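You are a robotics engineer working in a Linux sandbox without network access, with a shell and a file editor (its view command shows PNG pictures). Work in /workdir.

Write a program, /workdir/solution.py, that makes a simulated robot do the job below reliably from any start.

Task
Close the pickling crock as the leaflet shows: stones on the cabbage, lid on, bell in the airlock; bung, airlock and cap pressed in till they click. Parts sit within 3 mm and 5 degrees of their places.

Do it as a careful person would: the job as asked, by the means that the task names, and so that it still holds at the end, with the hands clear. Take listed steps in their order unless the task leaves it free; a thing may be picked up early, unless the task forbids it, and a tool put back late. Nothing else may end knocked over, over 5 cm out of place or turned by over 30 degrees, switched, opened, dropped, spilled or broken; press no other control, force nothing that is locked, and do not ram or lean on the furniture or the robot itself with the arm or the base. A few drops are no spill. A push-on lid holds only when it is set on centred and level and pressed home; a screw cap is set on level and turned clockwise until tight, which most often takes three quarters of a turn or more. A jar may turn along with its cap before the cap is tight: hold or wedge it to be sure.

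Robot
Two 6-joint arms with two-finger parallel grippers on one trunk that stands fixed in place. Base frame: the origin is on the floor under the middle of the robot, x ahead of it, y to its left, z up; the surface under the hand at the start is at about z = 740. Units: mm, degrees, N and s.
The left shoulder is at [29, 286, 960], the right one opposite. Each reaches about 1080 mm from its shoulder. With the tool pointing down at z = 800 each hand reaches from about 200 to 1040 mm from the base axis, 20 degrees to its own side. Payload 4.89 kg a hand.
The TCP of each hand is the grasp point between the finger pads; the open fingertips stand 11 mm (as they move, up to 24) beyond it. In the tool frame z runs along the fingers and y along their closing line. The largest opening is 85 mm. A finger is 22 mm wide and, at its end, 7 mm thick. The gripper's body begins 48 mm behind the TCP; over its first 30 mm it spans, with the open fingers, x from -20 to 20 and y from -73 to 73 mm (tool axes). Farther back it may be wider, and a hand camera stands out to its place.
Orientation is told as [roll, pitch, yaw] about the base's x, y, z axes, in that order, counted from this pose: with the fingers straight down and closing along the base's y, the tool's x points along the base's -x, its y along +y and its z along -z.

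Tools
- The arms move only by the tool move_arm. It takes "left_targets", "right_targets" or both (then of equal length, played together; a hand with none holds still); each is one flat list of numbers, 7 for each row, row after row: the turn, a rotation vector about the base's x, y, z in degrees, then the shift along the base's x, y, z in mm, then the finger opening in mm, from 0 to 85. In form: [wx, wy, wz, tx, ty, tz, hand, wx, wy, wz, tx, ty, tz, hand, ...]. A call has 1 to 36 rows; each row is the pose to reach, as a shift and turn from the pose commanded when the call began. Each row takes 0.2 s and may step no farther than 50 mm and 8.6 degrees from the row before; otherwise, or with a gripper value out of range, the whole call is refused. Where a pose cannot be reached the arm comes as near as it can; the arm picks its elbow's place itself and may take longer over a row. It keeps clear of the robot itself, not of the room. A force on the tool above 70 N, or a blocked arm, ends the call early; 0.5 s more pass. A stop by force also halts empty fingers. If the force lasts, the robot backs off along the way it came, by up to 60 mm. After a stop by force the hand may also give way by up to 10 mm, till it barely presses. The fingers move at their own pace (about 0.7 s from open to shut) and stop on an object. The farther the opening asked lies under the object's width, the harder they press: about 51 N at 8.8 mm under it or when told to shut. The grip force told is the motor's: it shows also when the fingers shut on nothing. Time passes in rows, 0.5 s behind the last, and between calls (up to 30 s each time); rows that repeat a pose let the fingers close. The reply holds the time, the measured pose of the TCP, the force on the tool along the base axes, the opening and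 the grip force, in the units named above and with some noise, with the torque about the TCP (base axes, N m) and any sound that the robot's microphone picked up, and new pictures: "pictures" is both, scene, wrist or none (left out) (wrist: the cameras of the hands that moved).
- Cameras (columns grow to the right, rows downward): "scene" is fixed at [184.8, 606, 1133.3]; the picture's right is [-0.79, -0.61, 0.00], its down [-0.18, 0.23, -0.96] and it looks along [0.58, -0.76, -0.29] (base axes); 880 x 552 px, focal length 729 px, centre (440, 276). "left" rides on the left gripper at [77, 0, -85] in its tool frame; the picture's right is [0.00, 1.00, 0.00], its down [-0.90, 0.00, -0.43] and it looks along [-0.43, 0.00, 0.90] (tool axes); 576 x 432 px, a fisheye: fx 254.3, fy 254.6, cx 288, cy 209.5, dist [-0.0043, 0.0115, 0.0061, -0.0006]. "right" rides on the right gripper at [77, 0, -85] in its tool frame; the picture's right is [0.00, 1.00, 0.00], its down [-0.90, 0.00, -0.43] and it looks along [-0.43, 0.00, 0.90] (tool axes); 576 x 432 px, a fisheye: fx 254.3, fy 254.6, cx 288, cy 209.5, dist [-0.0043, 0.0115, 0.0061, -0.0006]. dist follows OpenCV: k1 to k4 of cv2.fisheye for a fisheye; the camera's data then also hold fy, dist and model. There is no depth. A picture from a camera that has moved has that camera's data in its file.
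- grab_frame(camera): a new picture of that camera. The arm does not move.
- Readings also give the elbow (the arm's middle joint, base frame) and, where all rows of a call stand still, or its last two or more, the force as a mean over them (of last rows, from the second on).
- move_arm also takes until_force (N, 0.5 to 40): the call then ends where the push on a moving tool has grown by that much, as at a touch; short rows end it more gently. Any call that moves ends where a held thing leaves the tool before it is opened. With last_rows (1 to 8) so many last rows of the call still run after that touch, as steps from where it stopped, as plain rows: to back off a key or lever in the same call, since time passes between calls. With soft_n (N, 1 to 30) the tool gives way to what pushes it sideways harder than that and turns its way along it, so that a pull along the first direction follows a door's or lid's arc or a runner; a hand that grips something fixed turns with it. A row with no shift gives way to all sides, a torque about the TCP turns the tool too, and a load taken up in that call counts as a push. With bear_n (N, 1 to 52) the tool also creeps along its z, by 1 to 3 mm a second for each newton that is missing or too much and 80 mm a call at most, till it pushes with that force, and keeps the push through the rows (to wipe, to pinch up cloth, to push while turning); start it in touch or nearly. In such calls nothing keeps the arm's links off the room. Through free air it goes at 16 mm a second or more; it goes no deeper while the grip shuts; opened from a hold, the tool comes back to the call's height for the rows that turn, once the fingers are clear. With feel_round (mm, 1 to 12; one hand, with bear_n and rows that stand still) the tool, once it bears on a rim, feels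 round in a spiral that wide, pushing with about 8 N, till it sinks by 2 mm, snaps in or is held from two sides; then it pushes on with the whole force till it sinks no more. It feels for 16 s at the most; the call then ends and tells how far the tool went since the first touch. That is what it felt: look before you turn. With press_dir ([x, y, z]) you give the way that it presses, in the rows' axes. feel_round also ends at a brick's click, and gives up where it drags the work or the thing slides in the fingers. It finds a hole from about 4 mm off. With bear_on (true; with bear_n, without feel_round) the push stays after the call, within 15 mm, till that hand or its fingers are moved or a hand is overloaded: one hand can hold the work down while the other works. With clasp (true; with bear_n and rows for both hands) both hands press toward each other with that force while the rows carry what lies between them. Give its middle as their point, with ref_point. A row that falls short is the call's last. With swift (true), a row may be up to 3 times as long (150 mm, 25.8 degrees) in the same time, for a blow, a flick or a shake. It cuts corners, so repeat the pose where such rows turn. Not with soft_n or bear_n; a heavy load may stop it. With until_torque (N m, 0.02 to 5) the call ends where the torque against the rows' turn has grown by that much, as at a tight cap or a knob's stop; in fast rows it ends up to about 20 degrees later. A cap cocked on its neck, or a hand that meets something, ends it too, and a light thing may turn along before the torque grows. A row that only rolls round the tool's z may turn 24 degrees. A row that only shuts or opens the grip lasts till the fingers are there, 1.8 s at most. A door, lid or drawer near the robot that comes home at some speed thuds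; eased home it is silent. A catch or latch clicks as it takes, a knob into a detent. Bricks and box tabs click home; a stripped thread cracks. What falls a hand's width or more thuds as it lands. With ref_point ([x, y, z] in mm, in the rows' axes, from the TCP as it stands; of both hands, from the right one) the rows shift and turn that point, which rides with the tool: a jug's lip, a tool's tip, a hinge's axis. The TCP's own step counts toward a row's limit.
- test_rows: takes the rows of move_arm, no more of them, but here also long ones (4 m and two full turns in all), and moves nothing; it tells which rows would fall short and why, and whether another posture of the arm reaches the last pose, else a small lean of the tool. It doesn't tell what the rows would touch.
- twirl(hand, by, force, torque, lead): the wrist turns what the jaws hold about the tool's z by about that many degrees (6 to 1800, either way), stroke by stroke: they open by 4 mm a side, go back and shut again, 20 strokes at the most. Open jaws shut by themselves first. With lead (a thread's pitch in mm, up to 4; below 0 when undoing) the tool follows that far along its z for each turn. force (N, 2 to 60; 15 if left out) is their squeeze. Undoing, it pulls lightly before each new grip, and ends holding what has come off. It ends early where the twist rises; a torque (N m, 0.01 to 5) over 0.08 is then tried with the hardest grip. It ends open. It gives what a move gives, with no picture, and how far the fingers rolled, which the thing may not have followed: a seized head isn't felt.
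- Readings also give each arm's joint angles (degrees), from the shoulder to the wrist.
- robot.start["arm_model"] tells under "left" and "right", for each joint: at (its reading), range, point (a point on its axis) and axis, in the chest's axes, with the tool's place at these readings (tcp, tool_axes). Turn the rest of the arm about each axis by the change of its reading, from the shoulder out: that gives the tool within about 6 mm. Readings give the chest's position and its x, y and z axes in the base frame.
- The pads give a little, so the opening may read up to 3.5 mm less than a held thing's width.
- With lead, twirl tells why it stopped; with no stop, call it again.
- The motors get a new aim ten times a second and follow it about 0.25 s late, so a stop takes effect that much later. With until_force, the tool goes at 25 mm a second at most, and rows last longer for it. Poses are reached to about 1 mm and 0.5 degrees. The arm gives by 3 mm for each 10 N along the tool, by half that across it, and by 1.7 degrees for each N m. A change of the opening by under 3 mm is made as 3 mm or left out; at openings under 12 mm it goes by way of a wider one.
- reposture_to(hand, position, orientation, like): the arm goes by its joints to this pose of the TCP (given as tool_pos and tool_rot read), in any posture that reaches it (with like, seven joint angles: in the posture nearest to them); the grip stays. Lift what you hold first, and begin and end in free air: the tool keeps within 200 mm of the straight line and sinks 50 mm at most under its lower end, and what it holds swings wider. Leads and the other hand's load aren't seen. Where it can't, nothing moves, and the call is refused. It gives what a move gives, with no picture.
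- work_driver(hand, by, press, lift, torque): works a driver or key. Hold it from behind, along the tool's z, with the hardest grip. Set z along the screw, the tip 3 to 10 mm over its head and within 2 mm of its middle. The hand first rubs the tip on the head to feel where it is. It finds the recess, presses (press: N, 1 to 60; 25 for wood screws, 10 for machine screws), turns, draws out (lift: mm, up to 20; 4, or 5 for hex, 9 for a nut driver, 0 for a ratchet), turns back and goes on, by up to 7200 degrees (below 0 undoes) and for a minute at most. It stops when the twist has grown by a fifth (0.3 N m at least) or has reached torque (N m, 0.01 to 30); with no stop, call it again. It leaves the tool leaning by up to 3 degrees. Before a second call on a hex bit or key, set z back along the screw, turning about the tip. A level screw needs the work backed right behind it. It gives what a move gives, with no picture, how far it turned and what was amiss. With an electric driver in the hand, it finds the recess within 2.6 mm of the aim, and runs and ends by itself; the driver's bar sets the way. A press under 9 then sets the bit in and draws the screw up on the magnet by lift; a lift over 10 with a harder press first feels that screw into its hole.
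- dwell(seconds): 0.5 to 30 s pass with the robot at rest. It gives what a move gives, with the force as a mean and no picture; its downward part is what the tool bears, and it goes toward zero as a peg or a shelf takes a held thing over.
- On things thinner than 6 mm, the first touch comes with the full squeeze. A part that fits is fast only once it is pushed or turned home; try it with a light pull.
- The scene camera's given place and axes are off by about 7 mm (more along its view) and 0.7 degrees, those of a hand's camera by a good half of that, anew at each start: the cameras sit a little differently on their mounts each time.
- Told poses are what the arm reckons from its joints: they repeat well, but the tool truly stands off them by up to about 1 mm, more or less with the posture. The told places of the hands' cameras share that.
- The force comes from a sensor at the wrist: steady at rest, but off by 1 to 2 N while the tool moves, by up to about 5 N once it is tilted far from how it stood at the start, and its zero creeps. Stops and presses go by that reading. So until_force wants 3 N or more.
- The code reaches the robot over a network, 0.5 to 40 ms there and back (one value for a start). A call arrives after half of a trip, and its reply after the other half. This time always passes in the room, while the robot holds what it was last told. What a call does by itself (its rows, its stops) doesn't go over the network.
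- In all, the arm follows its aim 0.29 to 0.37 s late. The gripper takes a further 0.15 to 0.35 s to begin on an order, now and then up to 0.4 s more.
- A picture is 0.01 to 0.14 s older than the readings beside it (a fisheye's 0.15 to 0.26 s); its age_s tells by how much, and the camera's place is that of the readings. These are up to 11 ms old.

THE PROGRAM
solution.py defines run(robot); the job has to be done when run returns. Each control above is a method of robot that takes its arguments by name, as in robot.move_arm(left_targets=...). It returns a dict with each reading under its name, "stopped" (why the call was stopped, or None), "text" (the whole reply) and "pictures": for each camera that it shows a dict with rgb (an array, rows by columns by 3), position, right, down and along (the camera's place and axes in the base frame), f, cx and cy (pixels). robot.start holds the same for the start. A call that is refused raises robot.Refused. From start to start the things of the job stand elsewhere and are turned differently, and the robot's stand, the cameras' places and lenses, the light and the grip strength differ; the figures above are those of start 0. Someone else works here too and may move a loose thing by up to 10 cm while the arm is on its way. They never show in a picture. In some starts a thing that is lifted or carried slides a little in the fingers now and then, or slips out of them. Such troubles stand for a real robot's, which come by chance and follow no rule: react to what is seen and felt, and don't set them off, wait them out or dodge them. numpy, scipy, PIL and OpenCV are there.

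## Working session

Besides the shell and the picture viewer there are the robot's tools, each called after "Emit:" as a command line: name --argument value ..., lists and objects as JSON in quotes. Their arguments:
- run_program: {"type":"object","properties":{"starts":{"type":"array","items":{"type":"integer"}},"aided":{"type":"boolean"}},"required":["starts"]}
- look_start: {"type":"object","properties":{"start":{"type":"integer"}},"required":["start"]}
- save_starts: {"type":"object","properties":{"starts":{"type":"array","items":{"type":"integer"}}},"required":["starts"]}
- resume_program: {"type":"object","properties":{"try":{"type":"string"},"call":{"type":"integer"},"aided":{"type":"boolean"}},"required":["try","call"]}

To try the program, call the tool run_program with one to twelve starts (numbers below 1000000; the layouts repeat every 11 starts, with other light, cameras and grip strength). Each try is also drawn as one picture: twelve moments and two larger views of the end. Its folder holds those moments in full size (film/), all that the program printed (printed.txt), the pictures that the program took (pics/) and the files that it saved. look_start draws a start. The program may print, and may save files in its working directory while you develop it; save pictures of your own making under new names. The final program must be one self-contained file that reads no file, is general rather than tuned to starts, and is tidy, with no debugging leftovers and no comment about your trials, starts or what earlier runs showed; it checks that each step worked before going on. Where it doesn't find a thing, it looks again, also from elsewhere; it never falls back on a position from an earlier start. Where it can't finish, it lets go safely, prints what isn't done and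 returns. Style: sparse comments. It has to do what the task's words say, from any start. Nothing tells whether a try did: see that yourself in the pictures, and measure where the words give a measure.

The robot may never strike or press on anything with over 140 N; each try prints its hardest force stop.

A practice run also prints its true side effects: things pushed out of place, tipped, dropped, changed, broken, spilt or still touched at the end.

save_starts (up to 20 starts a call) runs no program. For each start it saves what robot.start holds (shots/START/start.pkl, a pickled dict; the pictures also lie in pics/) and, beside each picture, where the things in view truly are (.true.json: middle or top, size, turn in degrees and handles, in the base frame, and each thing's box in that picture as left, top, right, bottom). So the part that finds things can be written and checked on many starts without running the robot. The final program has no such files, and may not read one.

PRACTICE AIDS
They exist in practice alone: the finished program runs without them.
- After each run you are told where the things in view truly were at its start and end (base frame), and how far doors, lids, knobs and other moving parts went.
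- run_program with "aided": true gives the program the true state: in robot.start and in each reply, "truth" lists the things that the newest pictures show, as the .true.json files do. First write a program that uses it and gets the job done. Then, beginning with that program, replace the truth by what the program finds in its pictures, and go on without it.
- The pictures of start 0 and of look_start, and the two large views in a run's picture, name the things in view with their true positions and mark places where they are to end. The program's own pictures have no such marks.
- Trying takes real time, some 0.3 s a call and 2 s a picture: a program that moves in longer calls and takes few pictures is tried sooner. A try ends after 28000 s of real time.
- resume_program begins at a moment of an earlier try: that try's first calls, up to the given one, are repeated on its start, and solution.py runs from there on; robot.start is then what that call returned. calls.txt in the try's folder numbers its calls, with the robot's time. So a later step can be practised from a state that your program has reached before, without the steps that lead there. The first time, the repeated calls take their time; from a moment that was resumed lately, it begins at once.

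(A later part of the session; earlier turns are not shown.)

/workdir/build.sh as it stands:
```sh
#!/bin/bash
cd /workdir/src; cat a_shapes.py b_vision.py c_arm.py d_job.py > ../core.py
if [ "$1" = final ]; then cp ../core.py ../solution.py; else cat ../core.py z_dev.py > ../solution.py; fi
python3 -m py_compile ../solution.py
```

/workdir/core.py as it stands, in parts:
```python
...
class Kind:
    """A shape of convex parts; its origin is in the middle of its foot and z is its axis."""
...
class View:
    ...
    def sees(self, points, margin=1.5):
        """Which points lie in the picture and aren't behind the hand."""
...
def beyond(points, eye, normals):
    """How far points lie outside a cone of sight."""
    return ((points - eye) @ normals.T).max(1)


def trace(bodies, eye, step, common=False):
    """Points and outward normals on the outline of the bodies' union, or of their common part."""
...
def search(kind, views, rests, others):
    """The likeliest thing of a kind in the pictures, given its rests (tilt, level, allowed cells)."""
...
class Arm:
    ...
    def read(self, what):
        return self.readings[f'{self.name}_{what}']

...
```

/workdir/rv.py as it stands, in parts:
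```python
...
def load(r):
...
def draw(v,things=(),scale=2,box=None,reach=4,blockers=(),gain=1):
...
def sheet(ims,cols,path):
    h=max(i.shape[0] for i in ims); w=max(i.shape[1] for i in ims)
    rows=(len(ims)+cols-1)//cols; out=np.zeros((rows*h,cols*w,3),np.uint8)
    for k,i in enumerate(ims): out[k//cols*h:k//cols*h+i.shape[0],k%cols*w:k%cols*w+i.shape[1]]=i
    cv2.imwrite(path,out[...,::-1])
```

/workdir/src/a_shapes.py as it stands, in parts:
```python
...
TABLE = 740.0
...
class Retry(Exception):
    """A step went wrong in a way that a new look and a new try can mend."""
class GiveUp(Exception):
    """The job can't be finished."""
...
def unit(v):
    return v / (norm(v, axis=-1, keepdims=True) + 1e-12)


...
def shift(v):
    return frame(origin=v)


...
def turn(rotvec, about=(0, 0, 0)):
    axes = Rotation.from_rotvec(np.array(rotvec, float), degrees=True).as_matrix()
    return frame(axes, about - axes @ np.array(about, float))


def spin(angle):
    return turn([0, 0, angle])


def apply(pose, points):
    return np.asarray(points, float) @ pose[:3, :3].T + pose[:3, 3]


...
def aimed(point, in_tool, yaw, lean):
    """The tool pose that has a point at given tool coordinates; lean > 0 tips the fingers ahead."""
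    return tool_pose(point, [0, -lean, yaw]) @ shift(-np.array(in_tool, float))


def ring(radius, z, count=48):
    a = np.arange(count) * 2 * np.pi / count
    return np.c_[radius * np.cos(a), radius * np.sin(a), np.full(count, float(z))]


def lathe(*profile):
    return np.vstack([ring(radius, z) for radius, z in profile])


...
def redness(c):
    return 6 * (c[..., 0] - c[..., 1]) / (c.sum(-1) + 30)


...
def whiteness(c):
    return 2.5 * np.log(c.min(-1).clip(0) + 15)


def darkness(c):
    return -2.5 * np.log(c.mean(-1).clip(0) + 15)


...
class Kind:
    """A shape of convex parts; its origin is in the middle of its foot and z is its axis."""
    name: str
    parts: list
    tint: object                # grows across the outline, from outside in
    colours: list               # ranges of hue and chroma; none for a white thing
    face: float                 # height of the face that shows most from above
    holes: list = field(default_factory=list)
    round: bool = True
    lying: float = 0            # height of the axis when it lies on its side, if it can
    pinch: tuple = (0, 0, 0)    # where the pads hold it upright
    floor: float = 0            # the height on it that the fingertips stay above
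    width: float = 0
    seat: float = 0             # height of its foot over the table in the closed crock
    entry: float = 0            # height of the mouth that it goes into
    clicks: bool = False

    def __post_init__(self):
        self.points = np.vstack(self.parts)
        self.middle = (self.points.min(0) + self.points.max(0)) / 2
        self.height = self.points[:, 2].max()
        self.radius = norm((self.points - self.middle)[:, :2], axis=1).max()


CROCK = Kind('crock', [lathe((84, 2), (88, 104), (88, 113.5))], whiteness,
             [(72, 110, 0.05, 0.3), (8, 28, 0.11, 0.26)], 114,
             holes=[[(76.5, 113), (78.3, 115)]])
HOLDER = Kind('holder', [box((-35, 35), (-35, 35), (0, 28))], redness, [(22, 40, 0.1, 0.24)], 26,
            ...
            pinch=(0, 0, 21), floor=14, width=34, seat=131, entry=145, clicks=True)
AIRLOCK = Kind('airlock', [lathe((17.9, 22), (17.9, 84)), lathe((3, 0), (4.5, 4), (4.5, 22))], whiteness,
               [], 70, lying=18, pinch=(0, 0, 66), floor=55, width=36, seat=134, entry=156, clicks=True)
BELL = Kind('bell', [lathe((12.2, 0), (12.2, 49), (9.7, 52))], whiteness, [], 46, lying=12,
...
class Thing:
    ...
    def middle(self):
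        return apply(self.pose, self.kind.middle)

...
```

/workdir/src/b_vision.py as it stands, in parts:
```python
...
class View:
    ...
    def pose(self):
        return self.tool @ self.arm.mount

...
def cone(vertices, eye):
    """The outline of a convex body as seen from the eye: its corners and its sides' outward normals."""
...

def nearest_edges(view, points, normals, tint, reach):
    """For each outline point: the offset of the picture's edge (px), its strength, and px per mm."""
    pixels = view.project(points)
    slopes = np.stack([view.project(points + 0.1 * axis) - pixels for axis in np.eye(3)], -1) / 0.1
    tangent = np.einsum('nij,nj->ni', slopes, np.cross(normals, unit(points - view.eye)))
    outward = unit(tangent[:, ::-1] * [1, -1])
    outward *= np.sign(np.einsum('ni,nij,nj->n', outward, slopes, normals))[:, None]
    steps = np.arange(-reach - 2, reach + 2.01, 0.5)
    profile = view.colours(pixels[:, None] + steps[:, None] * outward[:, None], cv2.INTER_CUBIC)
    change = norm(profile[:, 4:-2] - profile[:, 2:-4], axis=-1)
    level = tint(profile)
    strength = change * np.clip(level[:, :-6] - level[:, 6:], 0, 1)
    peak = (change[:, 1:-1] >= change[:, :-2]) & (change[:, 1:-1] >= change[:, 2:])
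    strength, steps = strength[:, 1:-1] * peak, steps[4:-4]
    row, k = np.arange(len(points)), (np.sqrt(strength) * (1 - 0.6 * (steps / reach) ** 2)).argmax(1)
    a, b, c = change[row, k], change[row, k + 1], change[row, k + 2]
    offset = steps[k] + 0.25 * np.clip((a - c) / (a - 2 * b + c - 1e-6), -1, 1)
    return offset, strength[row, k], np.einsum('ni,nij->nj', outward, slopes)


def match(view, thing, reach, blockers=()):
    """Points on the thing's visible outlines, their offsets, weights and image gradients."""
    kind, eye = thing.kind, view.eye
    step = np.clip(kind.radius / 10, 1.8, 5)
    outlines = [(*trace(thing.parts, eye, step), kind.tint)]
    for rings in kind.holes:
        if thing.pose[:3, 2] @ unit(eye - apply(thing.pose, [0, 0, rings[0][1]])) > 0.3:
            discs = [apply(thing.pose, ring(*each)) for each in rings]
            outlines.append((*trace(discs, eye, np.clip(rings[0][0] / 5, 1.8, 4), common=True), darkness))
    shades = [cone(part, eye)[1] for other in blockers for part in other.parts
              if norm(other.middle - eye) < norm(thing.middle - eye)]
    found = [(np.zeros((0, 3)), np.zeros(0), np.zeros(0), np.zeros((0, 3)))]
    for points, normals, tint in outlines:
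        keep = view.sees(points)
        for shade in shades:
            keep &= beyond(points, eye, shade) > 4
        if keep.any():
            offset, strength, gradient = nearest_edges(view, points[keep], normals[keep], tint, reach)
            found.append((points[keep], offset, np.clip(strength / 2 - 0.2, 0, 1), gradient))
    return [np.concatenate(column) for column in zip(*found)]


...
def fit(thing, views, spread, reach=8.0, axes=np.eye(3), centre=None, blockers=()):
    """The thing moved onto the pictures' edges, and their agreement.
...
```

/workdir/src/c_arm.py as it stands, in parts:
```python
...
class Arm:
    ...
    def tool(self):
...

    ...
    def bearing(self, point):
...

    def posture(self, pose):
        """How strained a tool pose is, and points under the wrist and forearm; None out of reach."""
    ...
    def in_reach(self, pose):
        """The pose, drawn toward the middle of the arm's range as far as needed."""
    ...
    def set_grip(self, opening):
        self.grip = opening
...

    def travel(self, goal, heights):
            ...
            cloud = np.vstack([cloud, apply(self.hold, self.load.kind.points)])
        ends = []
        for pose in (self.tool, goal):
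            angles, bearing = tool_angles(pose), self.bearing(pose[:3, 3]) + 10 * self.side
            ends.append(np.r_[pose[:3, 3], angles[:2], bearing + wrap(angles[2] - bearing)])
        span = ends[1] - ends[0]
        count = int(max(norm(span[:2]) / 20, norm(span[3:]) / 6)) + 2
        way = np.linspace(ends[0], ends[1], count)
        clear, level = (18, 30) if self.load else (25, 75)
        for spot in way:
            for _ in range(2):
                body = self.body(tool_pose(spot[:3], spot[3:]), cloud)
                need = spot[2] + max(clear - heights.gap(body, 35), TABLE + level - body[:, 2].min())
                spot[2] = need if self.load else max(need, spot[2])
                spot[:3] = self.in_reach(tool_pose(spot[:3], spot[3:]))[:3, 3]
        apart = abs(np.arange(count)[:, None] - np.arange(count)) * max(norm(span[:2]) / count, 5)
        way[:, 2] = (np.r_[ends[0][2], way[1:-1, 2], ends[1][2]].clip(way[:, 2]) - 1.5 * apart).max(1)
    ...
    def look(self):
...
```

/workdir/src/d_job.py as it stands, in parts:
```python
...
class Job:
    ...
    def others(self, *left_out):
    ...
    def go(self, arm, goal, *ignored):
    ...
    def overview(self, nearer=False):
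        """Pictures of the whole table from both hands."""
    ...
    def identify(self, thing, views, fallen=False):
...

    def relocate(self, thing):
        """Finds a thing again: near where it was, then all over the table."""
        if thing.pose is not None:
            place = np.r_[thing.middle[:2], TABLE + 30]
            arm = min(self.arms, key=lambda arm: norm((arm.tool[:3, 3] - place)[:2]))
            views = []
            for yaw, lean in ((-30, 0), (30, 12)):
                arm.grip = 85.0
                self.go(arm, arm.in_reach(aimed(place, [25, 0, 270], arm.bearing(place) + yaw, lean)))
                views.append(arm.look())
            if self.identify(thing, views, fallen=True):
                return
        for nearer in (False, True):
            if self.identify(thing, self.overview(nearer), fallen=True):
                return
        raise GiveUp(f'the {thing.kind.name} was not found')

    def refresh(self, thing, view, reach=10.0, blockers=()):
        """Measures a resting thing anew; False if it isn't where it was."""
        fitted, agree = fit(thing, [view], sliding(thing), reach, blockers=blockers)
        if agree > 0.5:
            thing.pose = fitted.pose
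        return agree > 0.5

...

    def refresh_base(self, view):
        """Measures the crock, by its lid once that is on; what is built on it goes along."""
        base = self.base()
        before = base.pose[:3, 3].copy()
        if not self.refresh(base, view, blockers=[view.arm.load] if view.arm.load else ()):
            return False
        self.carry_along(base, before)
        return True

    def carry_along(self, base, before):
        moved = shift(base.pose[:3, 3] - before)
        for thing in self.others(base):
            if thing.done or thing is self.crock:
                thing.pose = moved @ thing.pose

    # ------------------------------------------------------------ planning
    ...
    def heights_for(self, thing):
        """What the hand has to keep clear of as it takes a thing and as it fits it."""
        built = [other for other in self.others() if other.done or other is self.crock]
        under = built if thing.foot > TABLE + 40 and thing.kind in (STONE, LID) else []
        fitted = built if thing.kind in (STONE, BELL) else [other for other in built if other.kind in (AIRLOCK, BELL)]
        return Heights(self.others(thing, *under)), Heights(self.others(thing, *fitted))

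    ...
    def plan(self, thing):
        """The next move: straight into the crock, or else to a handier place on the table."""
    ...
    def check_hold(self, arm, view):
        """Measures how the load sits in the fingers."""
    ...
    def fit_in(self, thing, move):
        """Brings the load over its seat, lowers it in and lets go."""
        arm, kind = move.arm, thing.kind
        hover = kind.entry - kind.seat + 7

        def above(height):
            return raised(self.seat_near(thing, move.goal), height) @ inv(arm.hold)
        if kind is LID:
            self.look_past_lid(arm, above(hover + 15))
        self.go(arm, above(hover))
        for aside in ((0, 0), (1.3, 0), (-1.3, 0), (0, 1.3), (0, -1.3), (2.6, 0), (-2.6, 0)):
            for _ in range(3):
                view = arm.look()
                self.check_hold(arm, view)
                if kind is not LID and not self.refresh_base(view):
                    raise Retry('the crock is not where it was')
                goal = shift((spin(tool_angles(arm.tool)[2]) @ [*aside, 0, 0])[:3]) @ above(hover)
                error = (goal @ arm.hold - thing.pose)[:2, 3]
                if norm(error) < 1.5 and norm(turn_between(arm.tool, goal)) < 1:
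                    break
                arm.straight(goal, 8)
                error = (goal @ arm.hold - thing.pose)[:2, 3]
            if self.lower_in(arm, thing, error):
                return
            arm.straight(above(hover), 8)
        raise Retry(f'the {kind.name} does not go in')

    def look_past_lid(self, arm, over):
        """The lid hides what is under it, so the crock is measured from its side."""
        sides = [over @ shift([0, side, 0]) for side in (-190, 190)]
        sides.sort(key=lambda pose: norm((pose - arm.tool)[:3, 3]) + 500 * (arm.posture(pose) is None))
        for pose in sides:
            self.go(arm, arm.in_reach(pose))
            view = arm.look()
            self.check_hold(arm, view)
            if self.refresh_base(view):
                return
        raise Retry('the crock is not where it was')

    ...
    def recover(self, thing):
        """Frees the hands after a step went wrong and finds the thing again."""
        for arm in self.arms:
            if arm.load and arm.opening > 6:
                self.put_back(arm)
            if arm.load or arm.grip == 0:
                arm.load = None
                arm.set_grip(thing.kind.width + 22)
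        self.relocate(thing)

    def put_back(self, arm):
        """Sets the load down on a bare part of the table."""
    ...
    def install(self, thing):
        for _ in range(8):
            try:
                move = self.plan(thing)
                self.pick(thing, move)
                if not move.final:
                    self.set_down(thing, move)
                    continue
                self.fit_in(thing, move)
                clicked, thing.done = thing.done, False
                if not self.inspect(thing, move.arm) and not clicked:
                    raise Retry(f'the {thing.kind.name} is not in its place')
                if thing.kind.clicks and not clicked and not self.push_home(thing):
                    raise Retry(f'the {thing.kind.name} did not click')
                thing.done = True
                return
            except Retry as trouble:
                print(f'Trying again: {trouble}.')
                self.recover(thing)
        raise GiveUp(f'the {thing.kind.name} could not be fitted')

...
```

View /workdir/v/a.png

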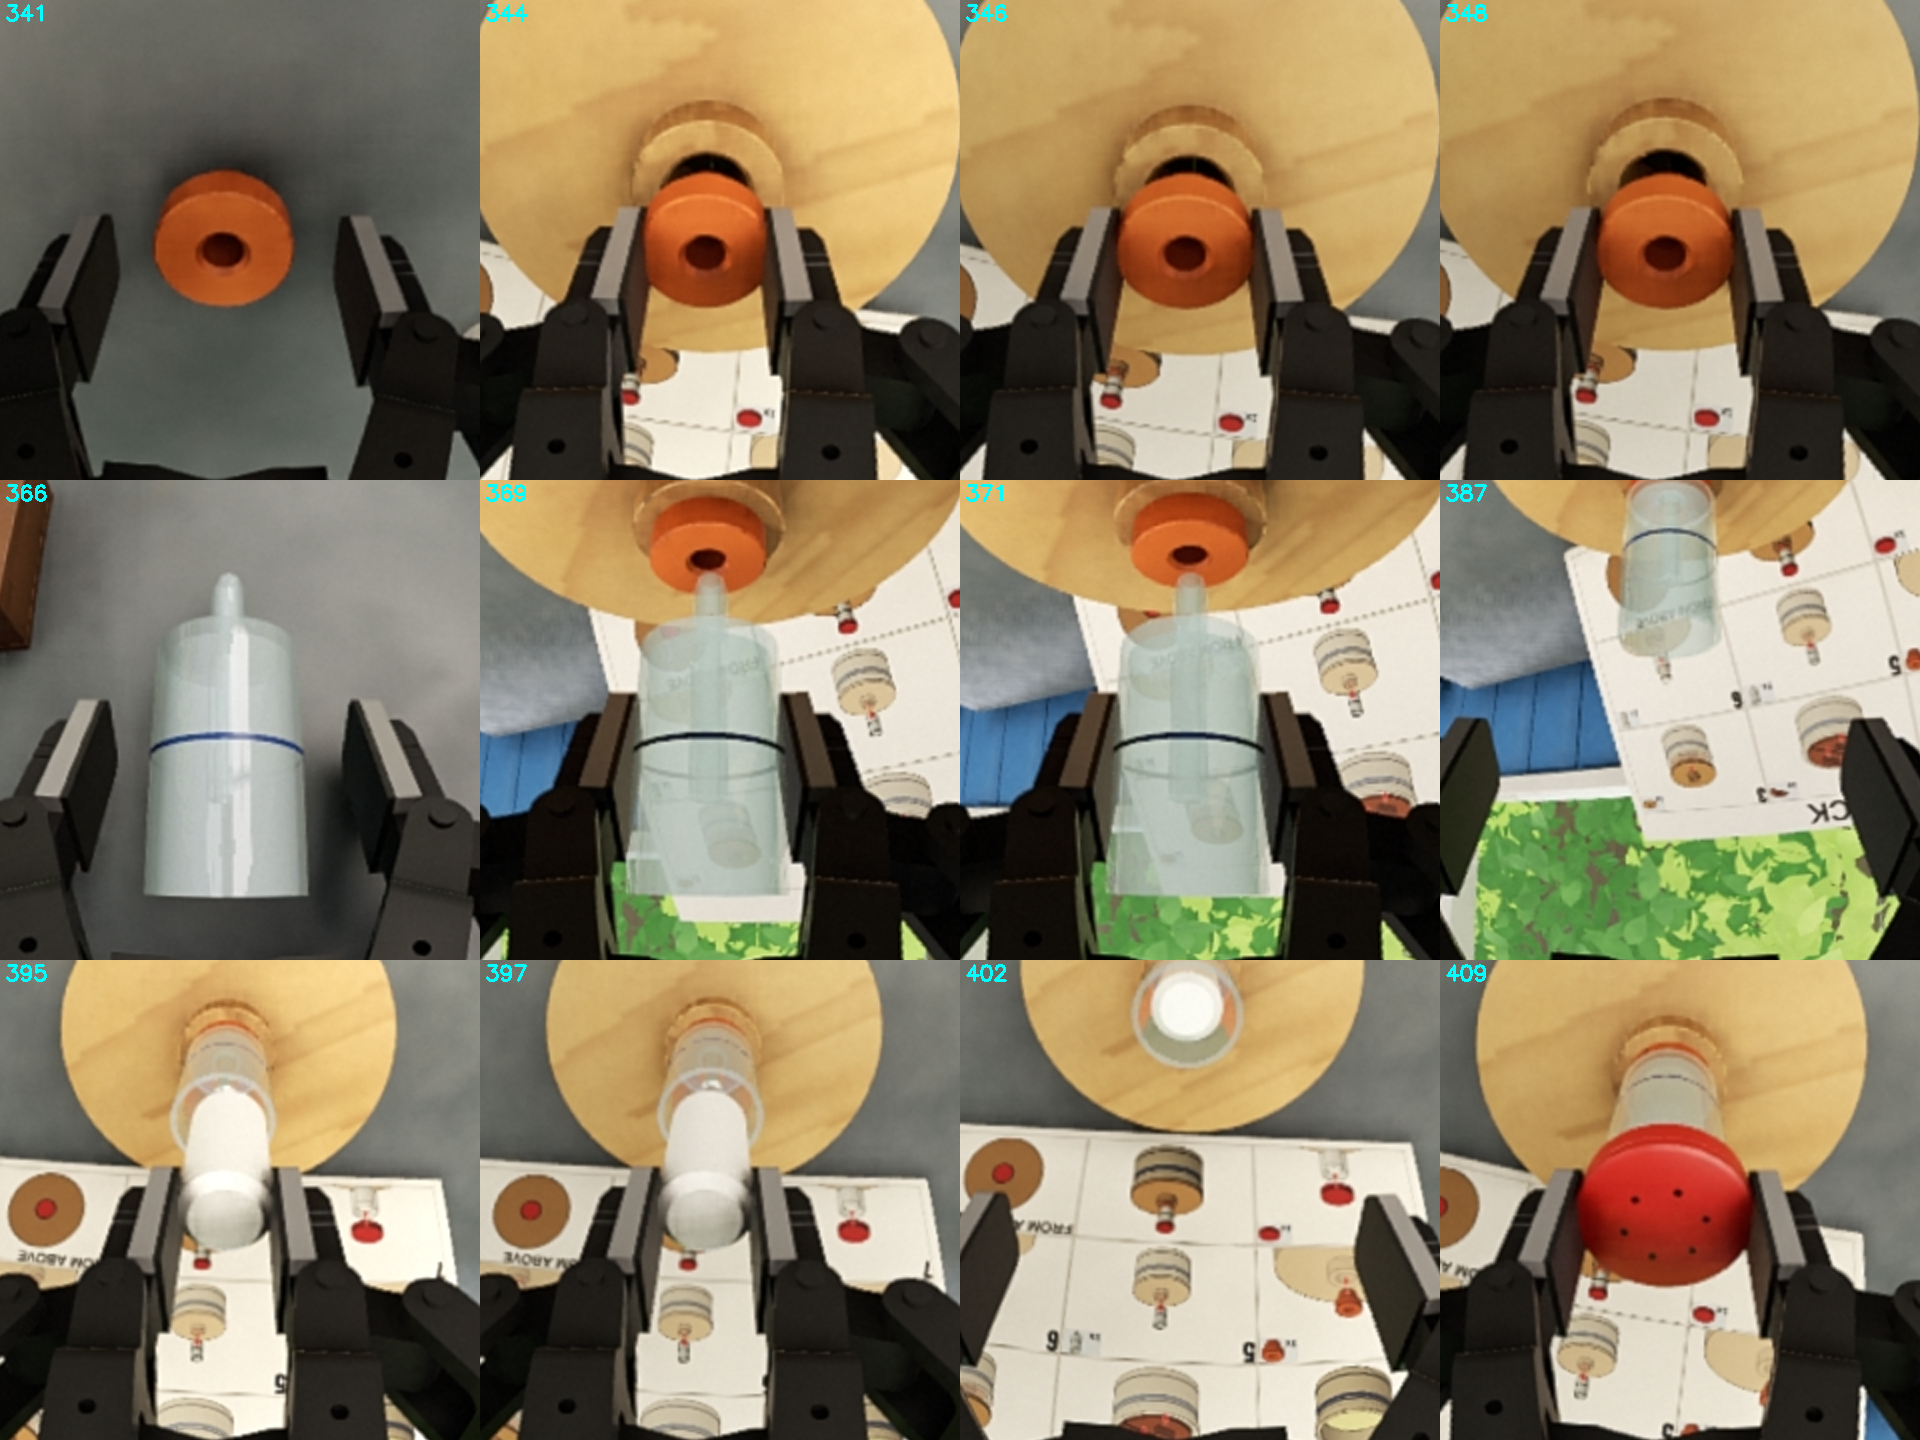

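```bash
cd /workdir && python3 - <<'E'
p='src/a_shapes.py'; s=open(p).read()
s=s.replace("lathe((84, 2), (88, 104), (88, 113.5))","lathe((83.5, 1), (88.2, 112.8), (85.9, 115))")
s=s.replace("holes=[[(76.5, 113), (78.3, 115)]]","holes=[[(75.9, 112.5), (78.9, 115)]]")
s=s.replace("""def darkness(c):""","""def glassiness(c):
    return np.stack([whiteness(c), -4 * redness(c)])


def darkness(c):""")
s=s.replace("    holes: list = field(default_factory=list)\n","    holes: list = field(default_factory=list)\n    stripe: tuple = None        # radius, low and high edge of a dark line round it\n")
s=s.replace("""lathe((3, 0), (4.5, 4), (4.5, 22))], whiteness,
               [], 70, lying=18,""","""lathe((3, 0), (4.5, 4), (4.5, 22))], glassiness,
               [], 70, stripe=(18, 52.4, 53.6), lying=18,""")
open(p,'w').write(s)
p='src/b_vision.py'; s=open(p).read()
s=s.replace("""    level = tint(profile)
    strength = change * np.clip(level[:, :-6] - level[:, 6:], 0, 1)
""","""    level = tint(profile).reshape(-1, *profile.shape[:2])
    strength = change * np.clip(level[..., :-6] - level[..., 6:], 0, 1).max(0)
""")
s=s.replace("""def nearest_edges(""","""def stripe_edges(thing, eye):
    \"\"\"Points and outward normals on the near side of a thing's stripe.\"\"\"
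    radius, low, high = thing.kind.stripe
    axis, sides = thing.pose[:3, 2], ring(1, 0) @ thing.pose[:3, :3].T
    for z, sign in ((low, -1), (high, 1)):
        points = apply(thing.pose, ring(radius, z))
        rays = unit(eye - points)
        normals = unit(np.cross(np.cross(axis, sides), rays))
        near = (rays * sides).sum(1) > 0.3
        yield points[near], (sign * np.sign(normals @ axis)[:, None] * normals)[near], darkness


def nearest_edges(""")
s=s.replace("""    shades = [cone(part""","""    if kind.stripe:
        outlines += stripe_edges(thing, eye)
    shades = [cone(part""")
open(p,'w').write(s)
E
./build.sh; python3 - <<'E'
from rv import *
V,log,st=load(10)
ims=[]
def P(c,yaw,t): return Thing(AIRLOCK,shift(c)@spin(yaw)@turn([0,t,0])@shift(-AIRLOCK.middle))
for n,o,th in ((363,58,P([694,272.5,758],84,90)),(366,58,P([694.5,272.3,758],84,90)),(369,36,P([823.7,-172.7,944.5],0,0)),(387,85,P([821.1,-172.6,916],0,0))):
    V[n].opening=o
    f,a=fit(th,[V[n]],[3,3,3,3,3,3],6); print(n,f.middle.round(1),round(f.tilt,1),a)
    ims.append(draw(V[n],[f],4,(200,110,380,370)))
sheet(ims,4,'v/a.png')
E
```

```text
363 [693.4 271.8 756.8] 86.2 0.8889433958010966
366 [693.5 271.7 758.4] 87.2 0.8152025934628078
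369 [ 822.8 -172.6  944.3] 2.3 0.797790989560901
387 [ 819.1 -171.2  917.7] 2.0 0.8042086801056326
```

View /workdir/v/a.png

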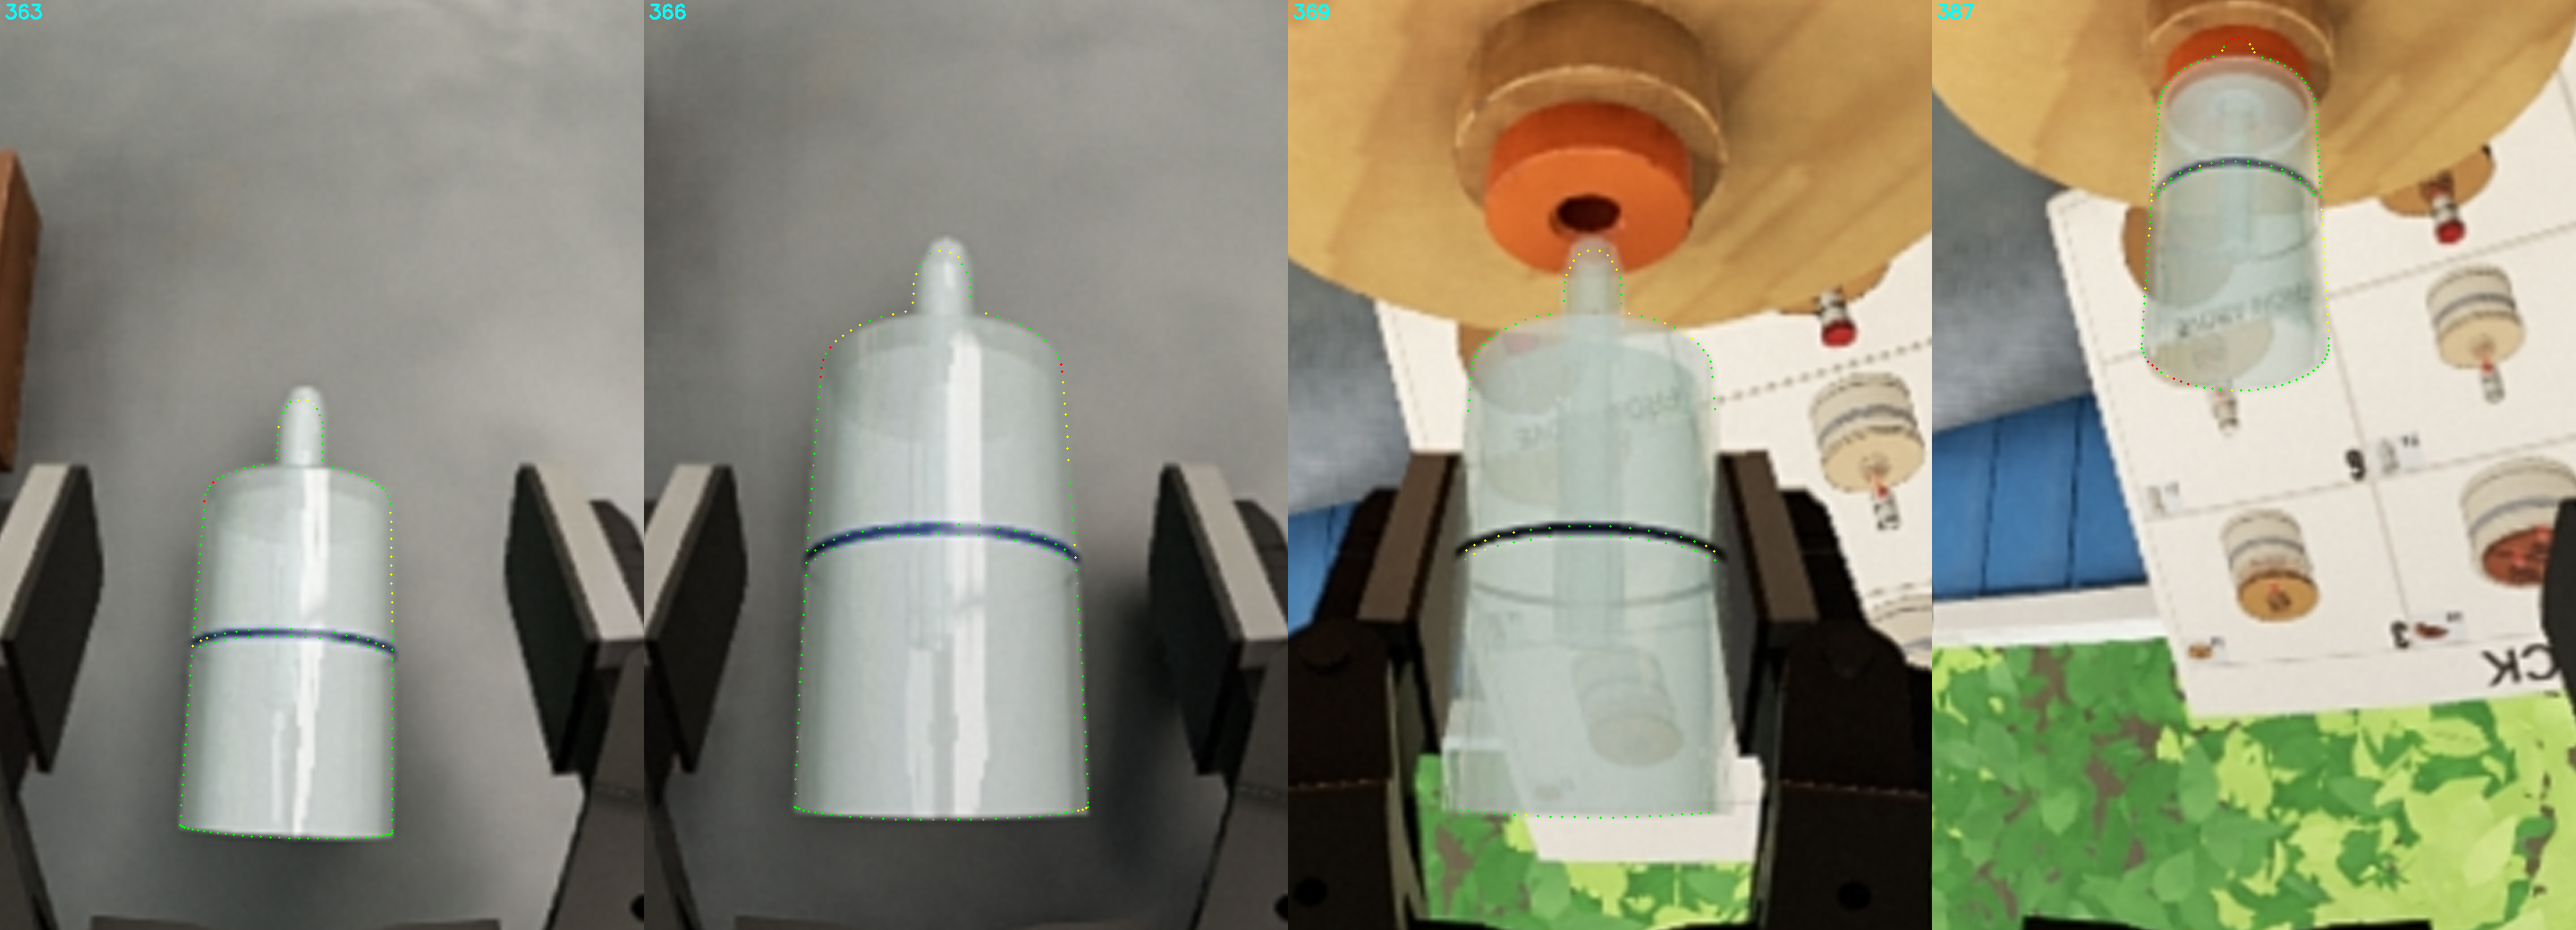

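```bash
cd /workdir && cat > fita.py <<'E'
from rv import *
from scipy.optimize import least_squares
def mk(p):
    zb,rb,rt,H,rs,r0,z1,s0,s1,ch=p[:10]
    return Kind('airlock',[lathe((rb-ch,zb),(rb,zb+ch),(rt,H)),lathe((r0,0),(rs,z1),(rs,zb))],glassiness,[],70,stripe=(18,s0,s1),lying=18)
def run(groups,p0):
    # groups: (views, posefunc(params)->pose, init params)
    p=np.r_[p0,np.concatenate([g[2] for g in groups])]; pri=p.copy()
    def things(p):
        k=mk(p); i=10; out=[]
        for vs,f,q in groups: out.append(Thing(k,f(p[i:i+len(q)]))); i+=len(q)
        return out
    def resid(p,T):
        out=[(p[:10]-pri[:10])*[.1,.3,.3,30,.3,.3,.3,.1,.1,.3]]; ths=things(p)
        for gi,v,j,pts,sc in T:
            th=ths[gi]; e=v.eye
            if j==0: d=np.min([beyond(pts,e,cone(part,e)[1]) for part in th.parts],0)
            else:
                I=inv(th.pose); o=apply(I,e); r=apply(I,pts)-o
                a=(r[:,:2]**2).sum(1); b=r[:,:2]@o[:2]; c=o[:2]@o[:2]-18**2
                t=(-b-np.sqrt(np.maximum(b*b-a*c,0)))/a
                d=o[2]+t*r[:,2]-th.kind.stripe[j]
            out.append(d*sc)
        return np.concatenate(out)
    for reach in (6,5,4,3,3):
        T=[]
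        for gi,th in enumerate(things(p)):
            for v in groups[gi][0]:
                for j,(pts,nr,tint) in enumerate([(*trace(th.parts,v.eye,1.0),glassiness)]+list(stripe_edges(th,v.eye))):
                    keep=v.sees(pts)
                    if groups[gi][1].__name__=='up': keep&=apply(inv(th.pose),pts)[:,2]>22.5
                    pts,nr=pts[keep],nr[keep]
                    if not len(pts): continue
                    off,s,g=nearest_edges(v,pts,nr,tint,reach); sc=(g*nr).sum(1); k=s>1.5
                    T.append((gi,v,j,(pts+nr*(off/sc)[:,None])[k],sc[k]))
        r=least_squares(resid,p,args=(T,),loss='cauchy',f_scale=0.5,x_scale=1.0,jac='3-point',diff_step=None); p=r.x
        print(p[:10].round(2),np.median(abs(r.fun)).round(2),len(r.fun))
    print(p[10:].round(1))
    return things(p)
def lie(q): return shift([q[0],q[1],758])@spin(q[2])@turn([0,90,0])@shift([0,0,-42])
def up(q): return shift([q[0],q[1],874])
P0=[23,17.9,17.9,84,4.5,3,4,53,54.2,0.5]
if __name__=='__main__':
    V,log,st=load(10); V[363].opening=V[366].opening=58
    ths=run([([V[363],V[366]],lie,[694.3,272.4,84]),([V[387]],up,[821.1,-172.6])],P0)
    sheet([draw(V[n],[t],4,(220,110,360,370)) for n,t in ((363,ths[0]),(366,ths[0]),(387,ths[1]))],3,'v/a.png')
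E
python3 fita.py
```

```text
[22.85 18.05 18.15 84.83  3.86  3.15  4.27 51.26 52.91  0.  ] 0.26 805
[23.01 18.03 18.14 84.99  3.93  3.    5.57 51.46 53.04 -0.  ] 0.25 832
[22.99 18.03 18.15 84.97  3.94  3.04  6.11 51.44 53.02  0.  ] 0.23 820
[22.98 18.03 18.15 84.97  3.93  3.01  5.74 51.45 53.03  0.  ] 0.23 814
[22.98 18.03 18.15 84.97  3.93  3.01  5.74 51.45 53.03  0.  ] 0.22 814
[ 693.2  271.4   84.6  820.1 -171.9]
```

```bash
cd /workdir && python3 - <<'E'
p='src/a_shapes.py'; s=open(p).read()
s=s.replace("[lathe((17.9, 22), (17.9, 84)), lathe((3, 0), (4.5, 4), (4.5, 22))]","[lathe((18.1, 22.6), (18.1, 84.6)), lathe((3, 0), (4, 5), (4, 23))]")
s=s.replace("stripe=(18, 52.4, 53.6)","stripe=(18, 51.1, 52.7)").replace("seat=134, entry=156","seat=133.6, entry=156")
open(p,'w').write(s)

p='src/d_job.py'; s=open(p).read()
s=s.replace("""            if _ := None""","")
s=s.replace("""    def look_past_lid(self, arm, over):
        \"\"\"The lid hides what is under it, so the crock is measured from its side.\"\"\"
""","""    def look_past_lid(self, arm, over):
        \"\"\"The lid hides what is under it, so it is seen from the side that the crock hasn't moved.\"\"\"
""")
s=s.replace("""            self.check_hold(arm, view)
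            if self.refresh_base(view):
                return
        raise Retry('the crock is not where it was')
""","""            self.check_hold(arm, view)
            if self.refresh_base(view, ignore=2.5):
                return
        raise Retry('the crock is not where it was')
""")
s=s.replace("""    def refresh_base(self, view):
        \"\"\"Measures the crock, by its lid once that is on; what is built on it goes along.\"\"\"
        base = self.base()
        before = base.pose[:3, 3].copy()
        if not self.refresh(base, view, blockers=[view.arm.load] if view.arm.load else ()):
            return False
        self.carry_along(base, before)
        return True

    def carry_along(self, base, before):
        moved = shift(base.pose[:3, 3] - before)
        for thing in self.others(base):
            if thing.done or thing is self.crock:
                thing.pose = moved @ thing.pose
""","""    def built(self):
        return [thing for thing in self.others() if thing.done or thing is self.crock]

    def refresh_base(self, view, ignore=0.0):
        \"\"\"Measures the crock, by its lid once that is on; False if it isn't where it was.\"\"\"
        base = Thing(self.base().kind, self.base().pose)
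        found = self.refresh(base, view, blockers=[view.arm.load] if view.arm.load else ())
        if found and norm(base.middle - self.base().middle) > ignore:
            self.move_built(base)
        return found

    def move_built(self, base):
        way = shift((base.middle - self.base().middle) * [1, 1, 0])
        for thing in self.built():
            thing.pose = way @ thing.pose

    def check_crock(self, arm):
        \"\"\"Looks at the crock from above, and for it if it has been moved.\"\"\"
        base = self.base()
        top = np.r_[base.middle[:2], max(thing.top for thing in self.built())]
        arm.grip = 85.0
        for lean in (0, 10, 20, 30):
            pose = aimed(top, [25, 0, 90], arm.bearing(top) - 8, lean)
            if arm.posture(pose):
                break
        self.go(arm, arm.in_reach(pose))
        view = arm.look()
        if not self.refresh_base(view):
            rests = [(0, base.kind.seat, self.table)]
            for views in self.glances(base):
                found, _ = search(base.kind, views, rests, ())
                if found:
                    self.move_built(found)
                    return self.check_crock(arm)
            raise GiveUp('the crock was not found')
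        return view
""")
s=s.replace("""        built = [other for other in self.others() if other.done or other is self.crock]
        under""","""        built = self.built()
        under""")
old=s[s.index("    def relocate(self, thing):"):s.index("    def refresh(self, thing, view")]
new='''    def glances(self, thing):
        """Sets of pictures to search in: round the thing's last place, then all over the table."""
        if thing.pose is not None:
            place = np.r_[thing.middle[:2], TABLE + 30]
            arm = min(self.arms, key=lambda arm: norm((arm.tool[:3, 3] - place)[:2]))
            views = []
            for yaw, lean in ((-30, 0), (30, 12)):
                arm.grip = 85.0
                self.go(arm, arm.in_reach(aimed(place, [25, 0, 270], arm.bearing(place) + yaw, lean)))
                views.append(arm.look())
            yield views
        for nearer in (False, True):
            yield self.overview(nearer)

    def relocate(self, thing):
        if not any(self.identify(thing, views, fallen=True) for views in self.glances(thing)):
            raise GiveUp(f'the {thing.kind.name} was not found')

'''
s=s.replace(old,new)
s=s.replace("""                arm.set_grip(thing.kind.width + 22)
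        self.relocate(thing)
""","""                arm.set_grip(thing.kind.width + 22)
        self.check_crock(self.arms[1])
        self.relocate(thing)
""")
s=s.replace("""        for _ in range(8):
            try:
                move = self.plan(thing)
""","""        troubled = False
        for _ in range(10):
            try:
                if troubled:
                    self.recover(thing)
                troubled = False
                move = self.plan(thing)
                if thing is self.lid:
                    self.check_crock(move.arm)
""")
s=s.replace("""                print(f'Trying again: {trouble}.')
                self.recover(thing)
""","""                print(f'Trying again: {trouble}.')
                troubled = True
""")
open(p,'w').write(s)
p='src/c_arm.py'; s=open(p).read()
s=s.replace("clear, level = (18, 30) if self.load else (25, 75)","clear, level = (18, 30) if self.load else (25, 75)")
open(p,'w').write(s)
E
./build.sh
```

```text
(no output)
```

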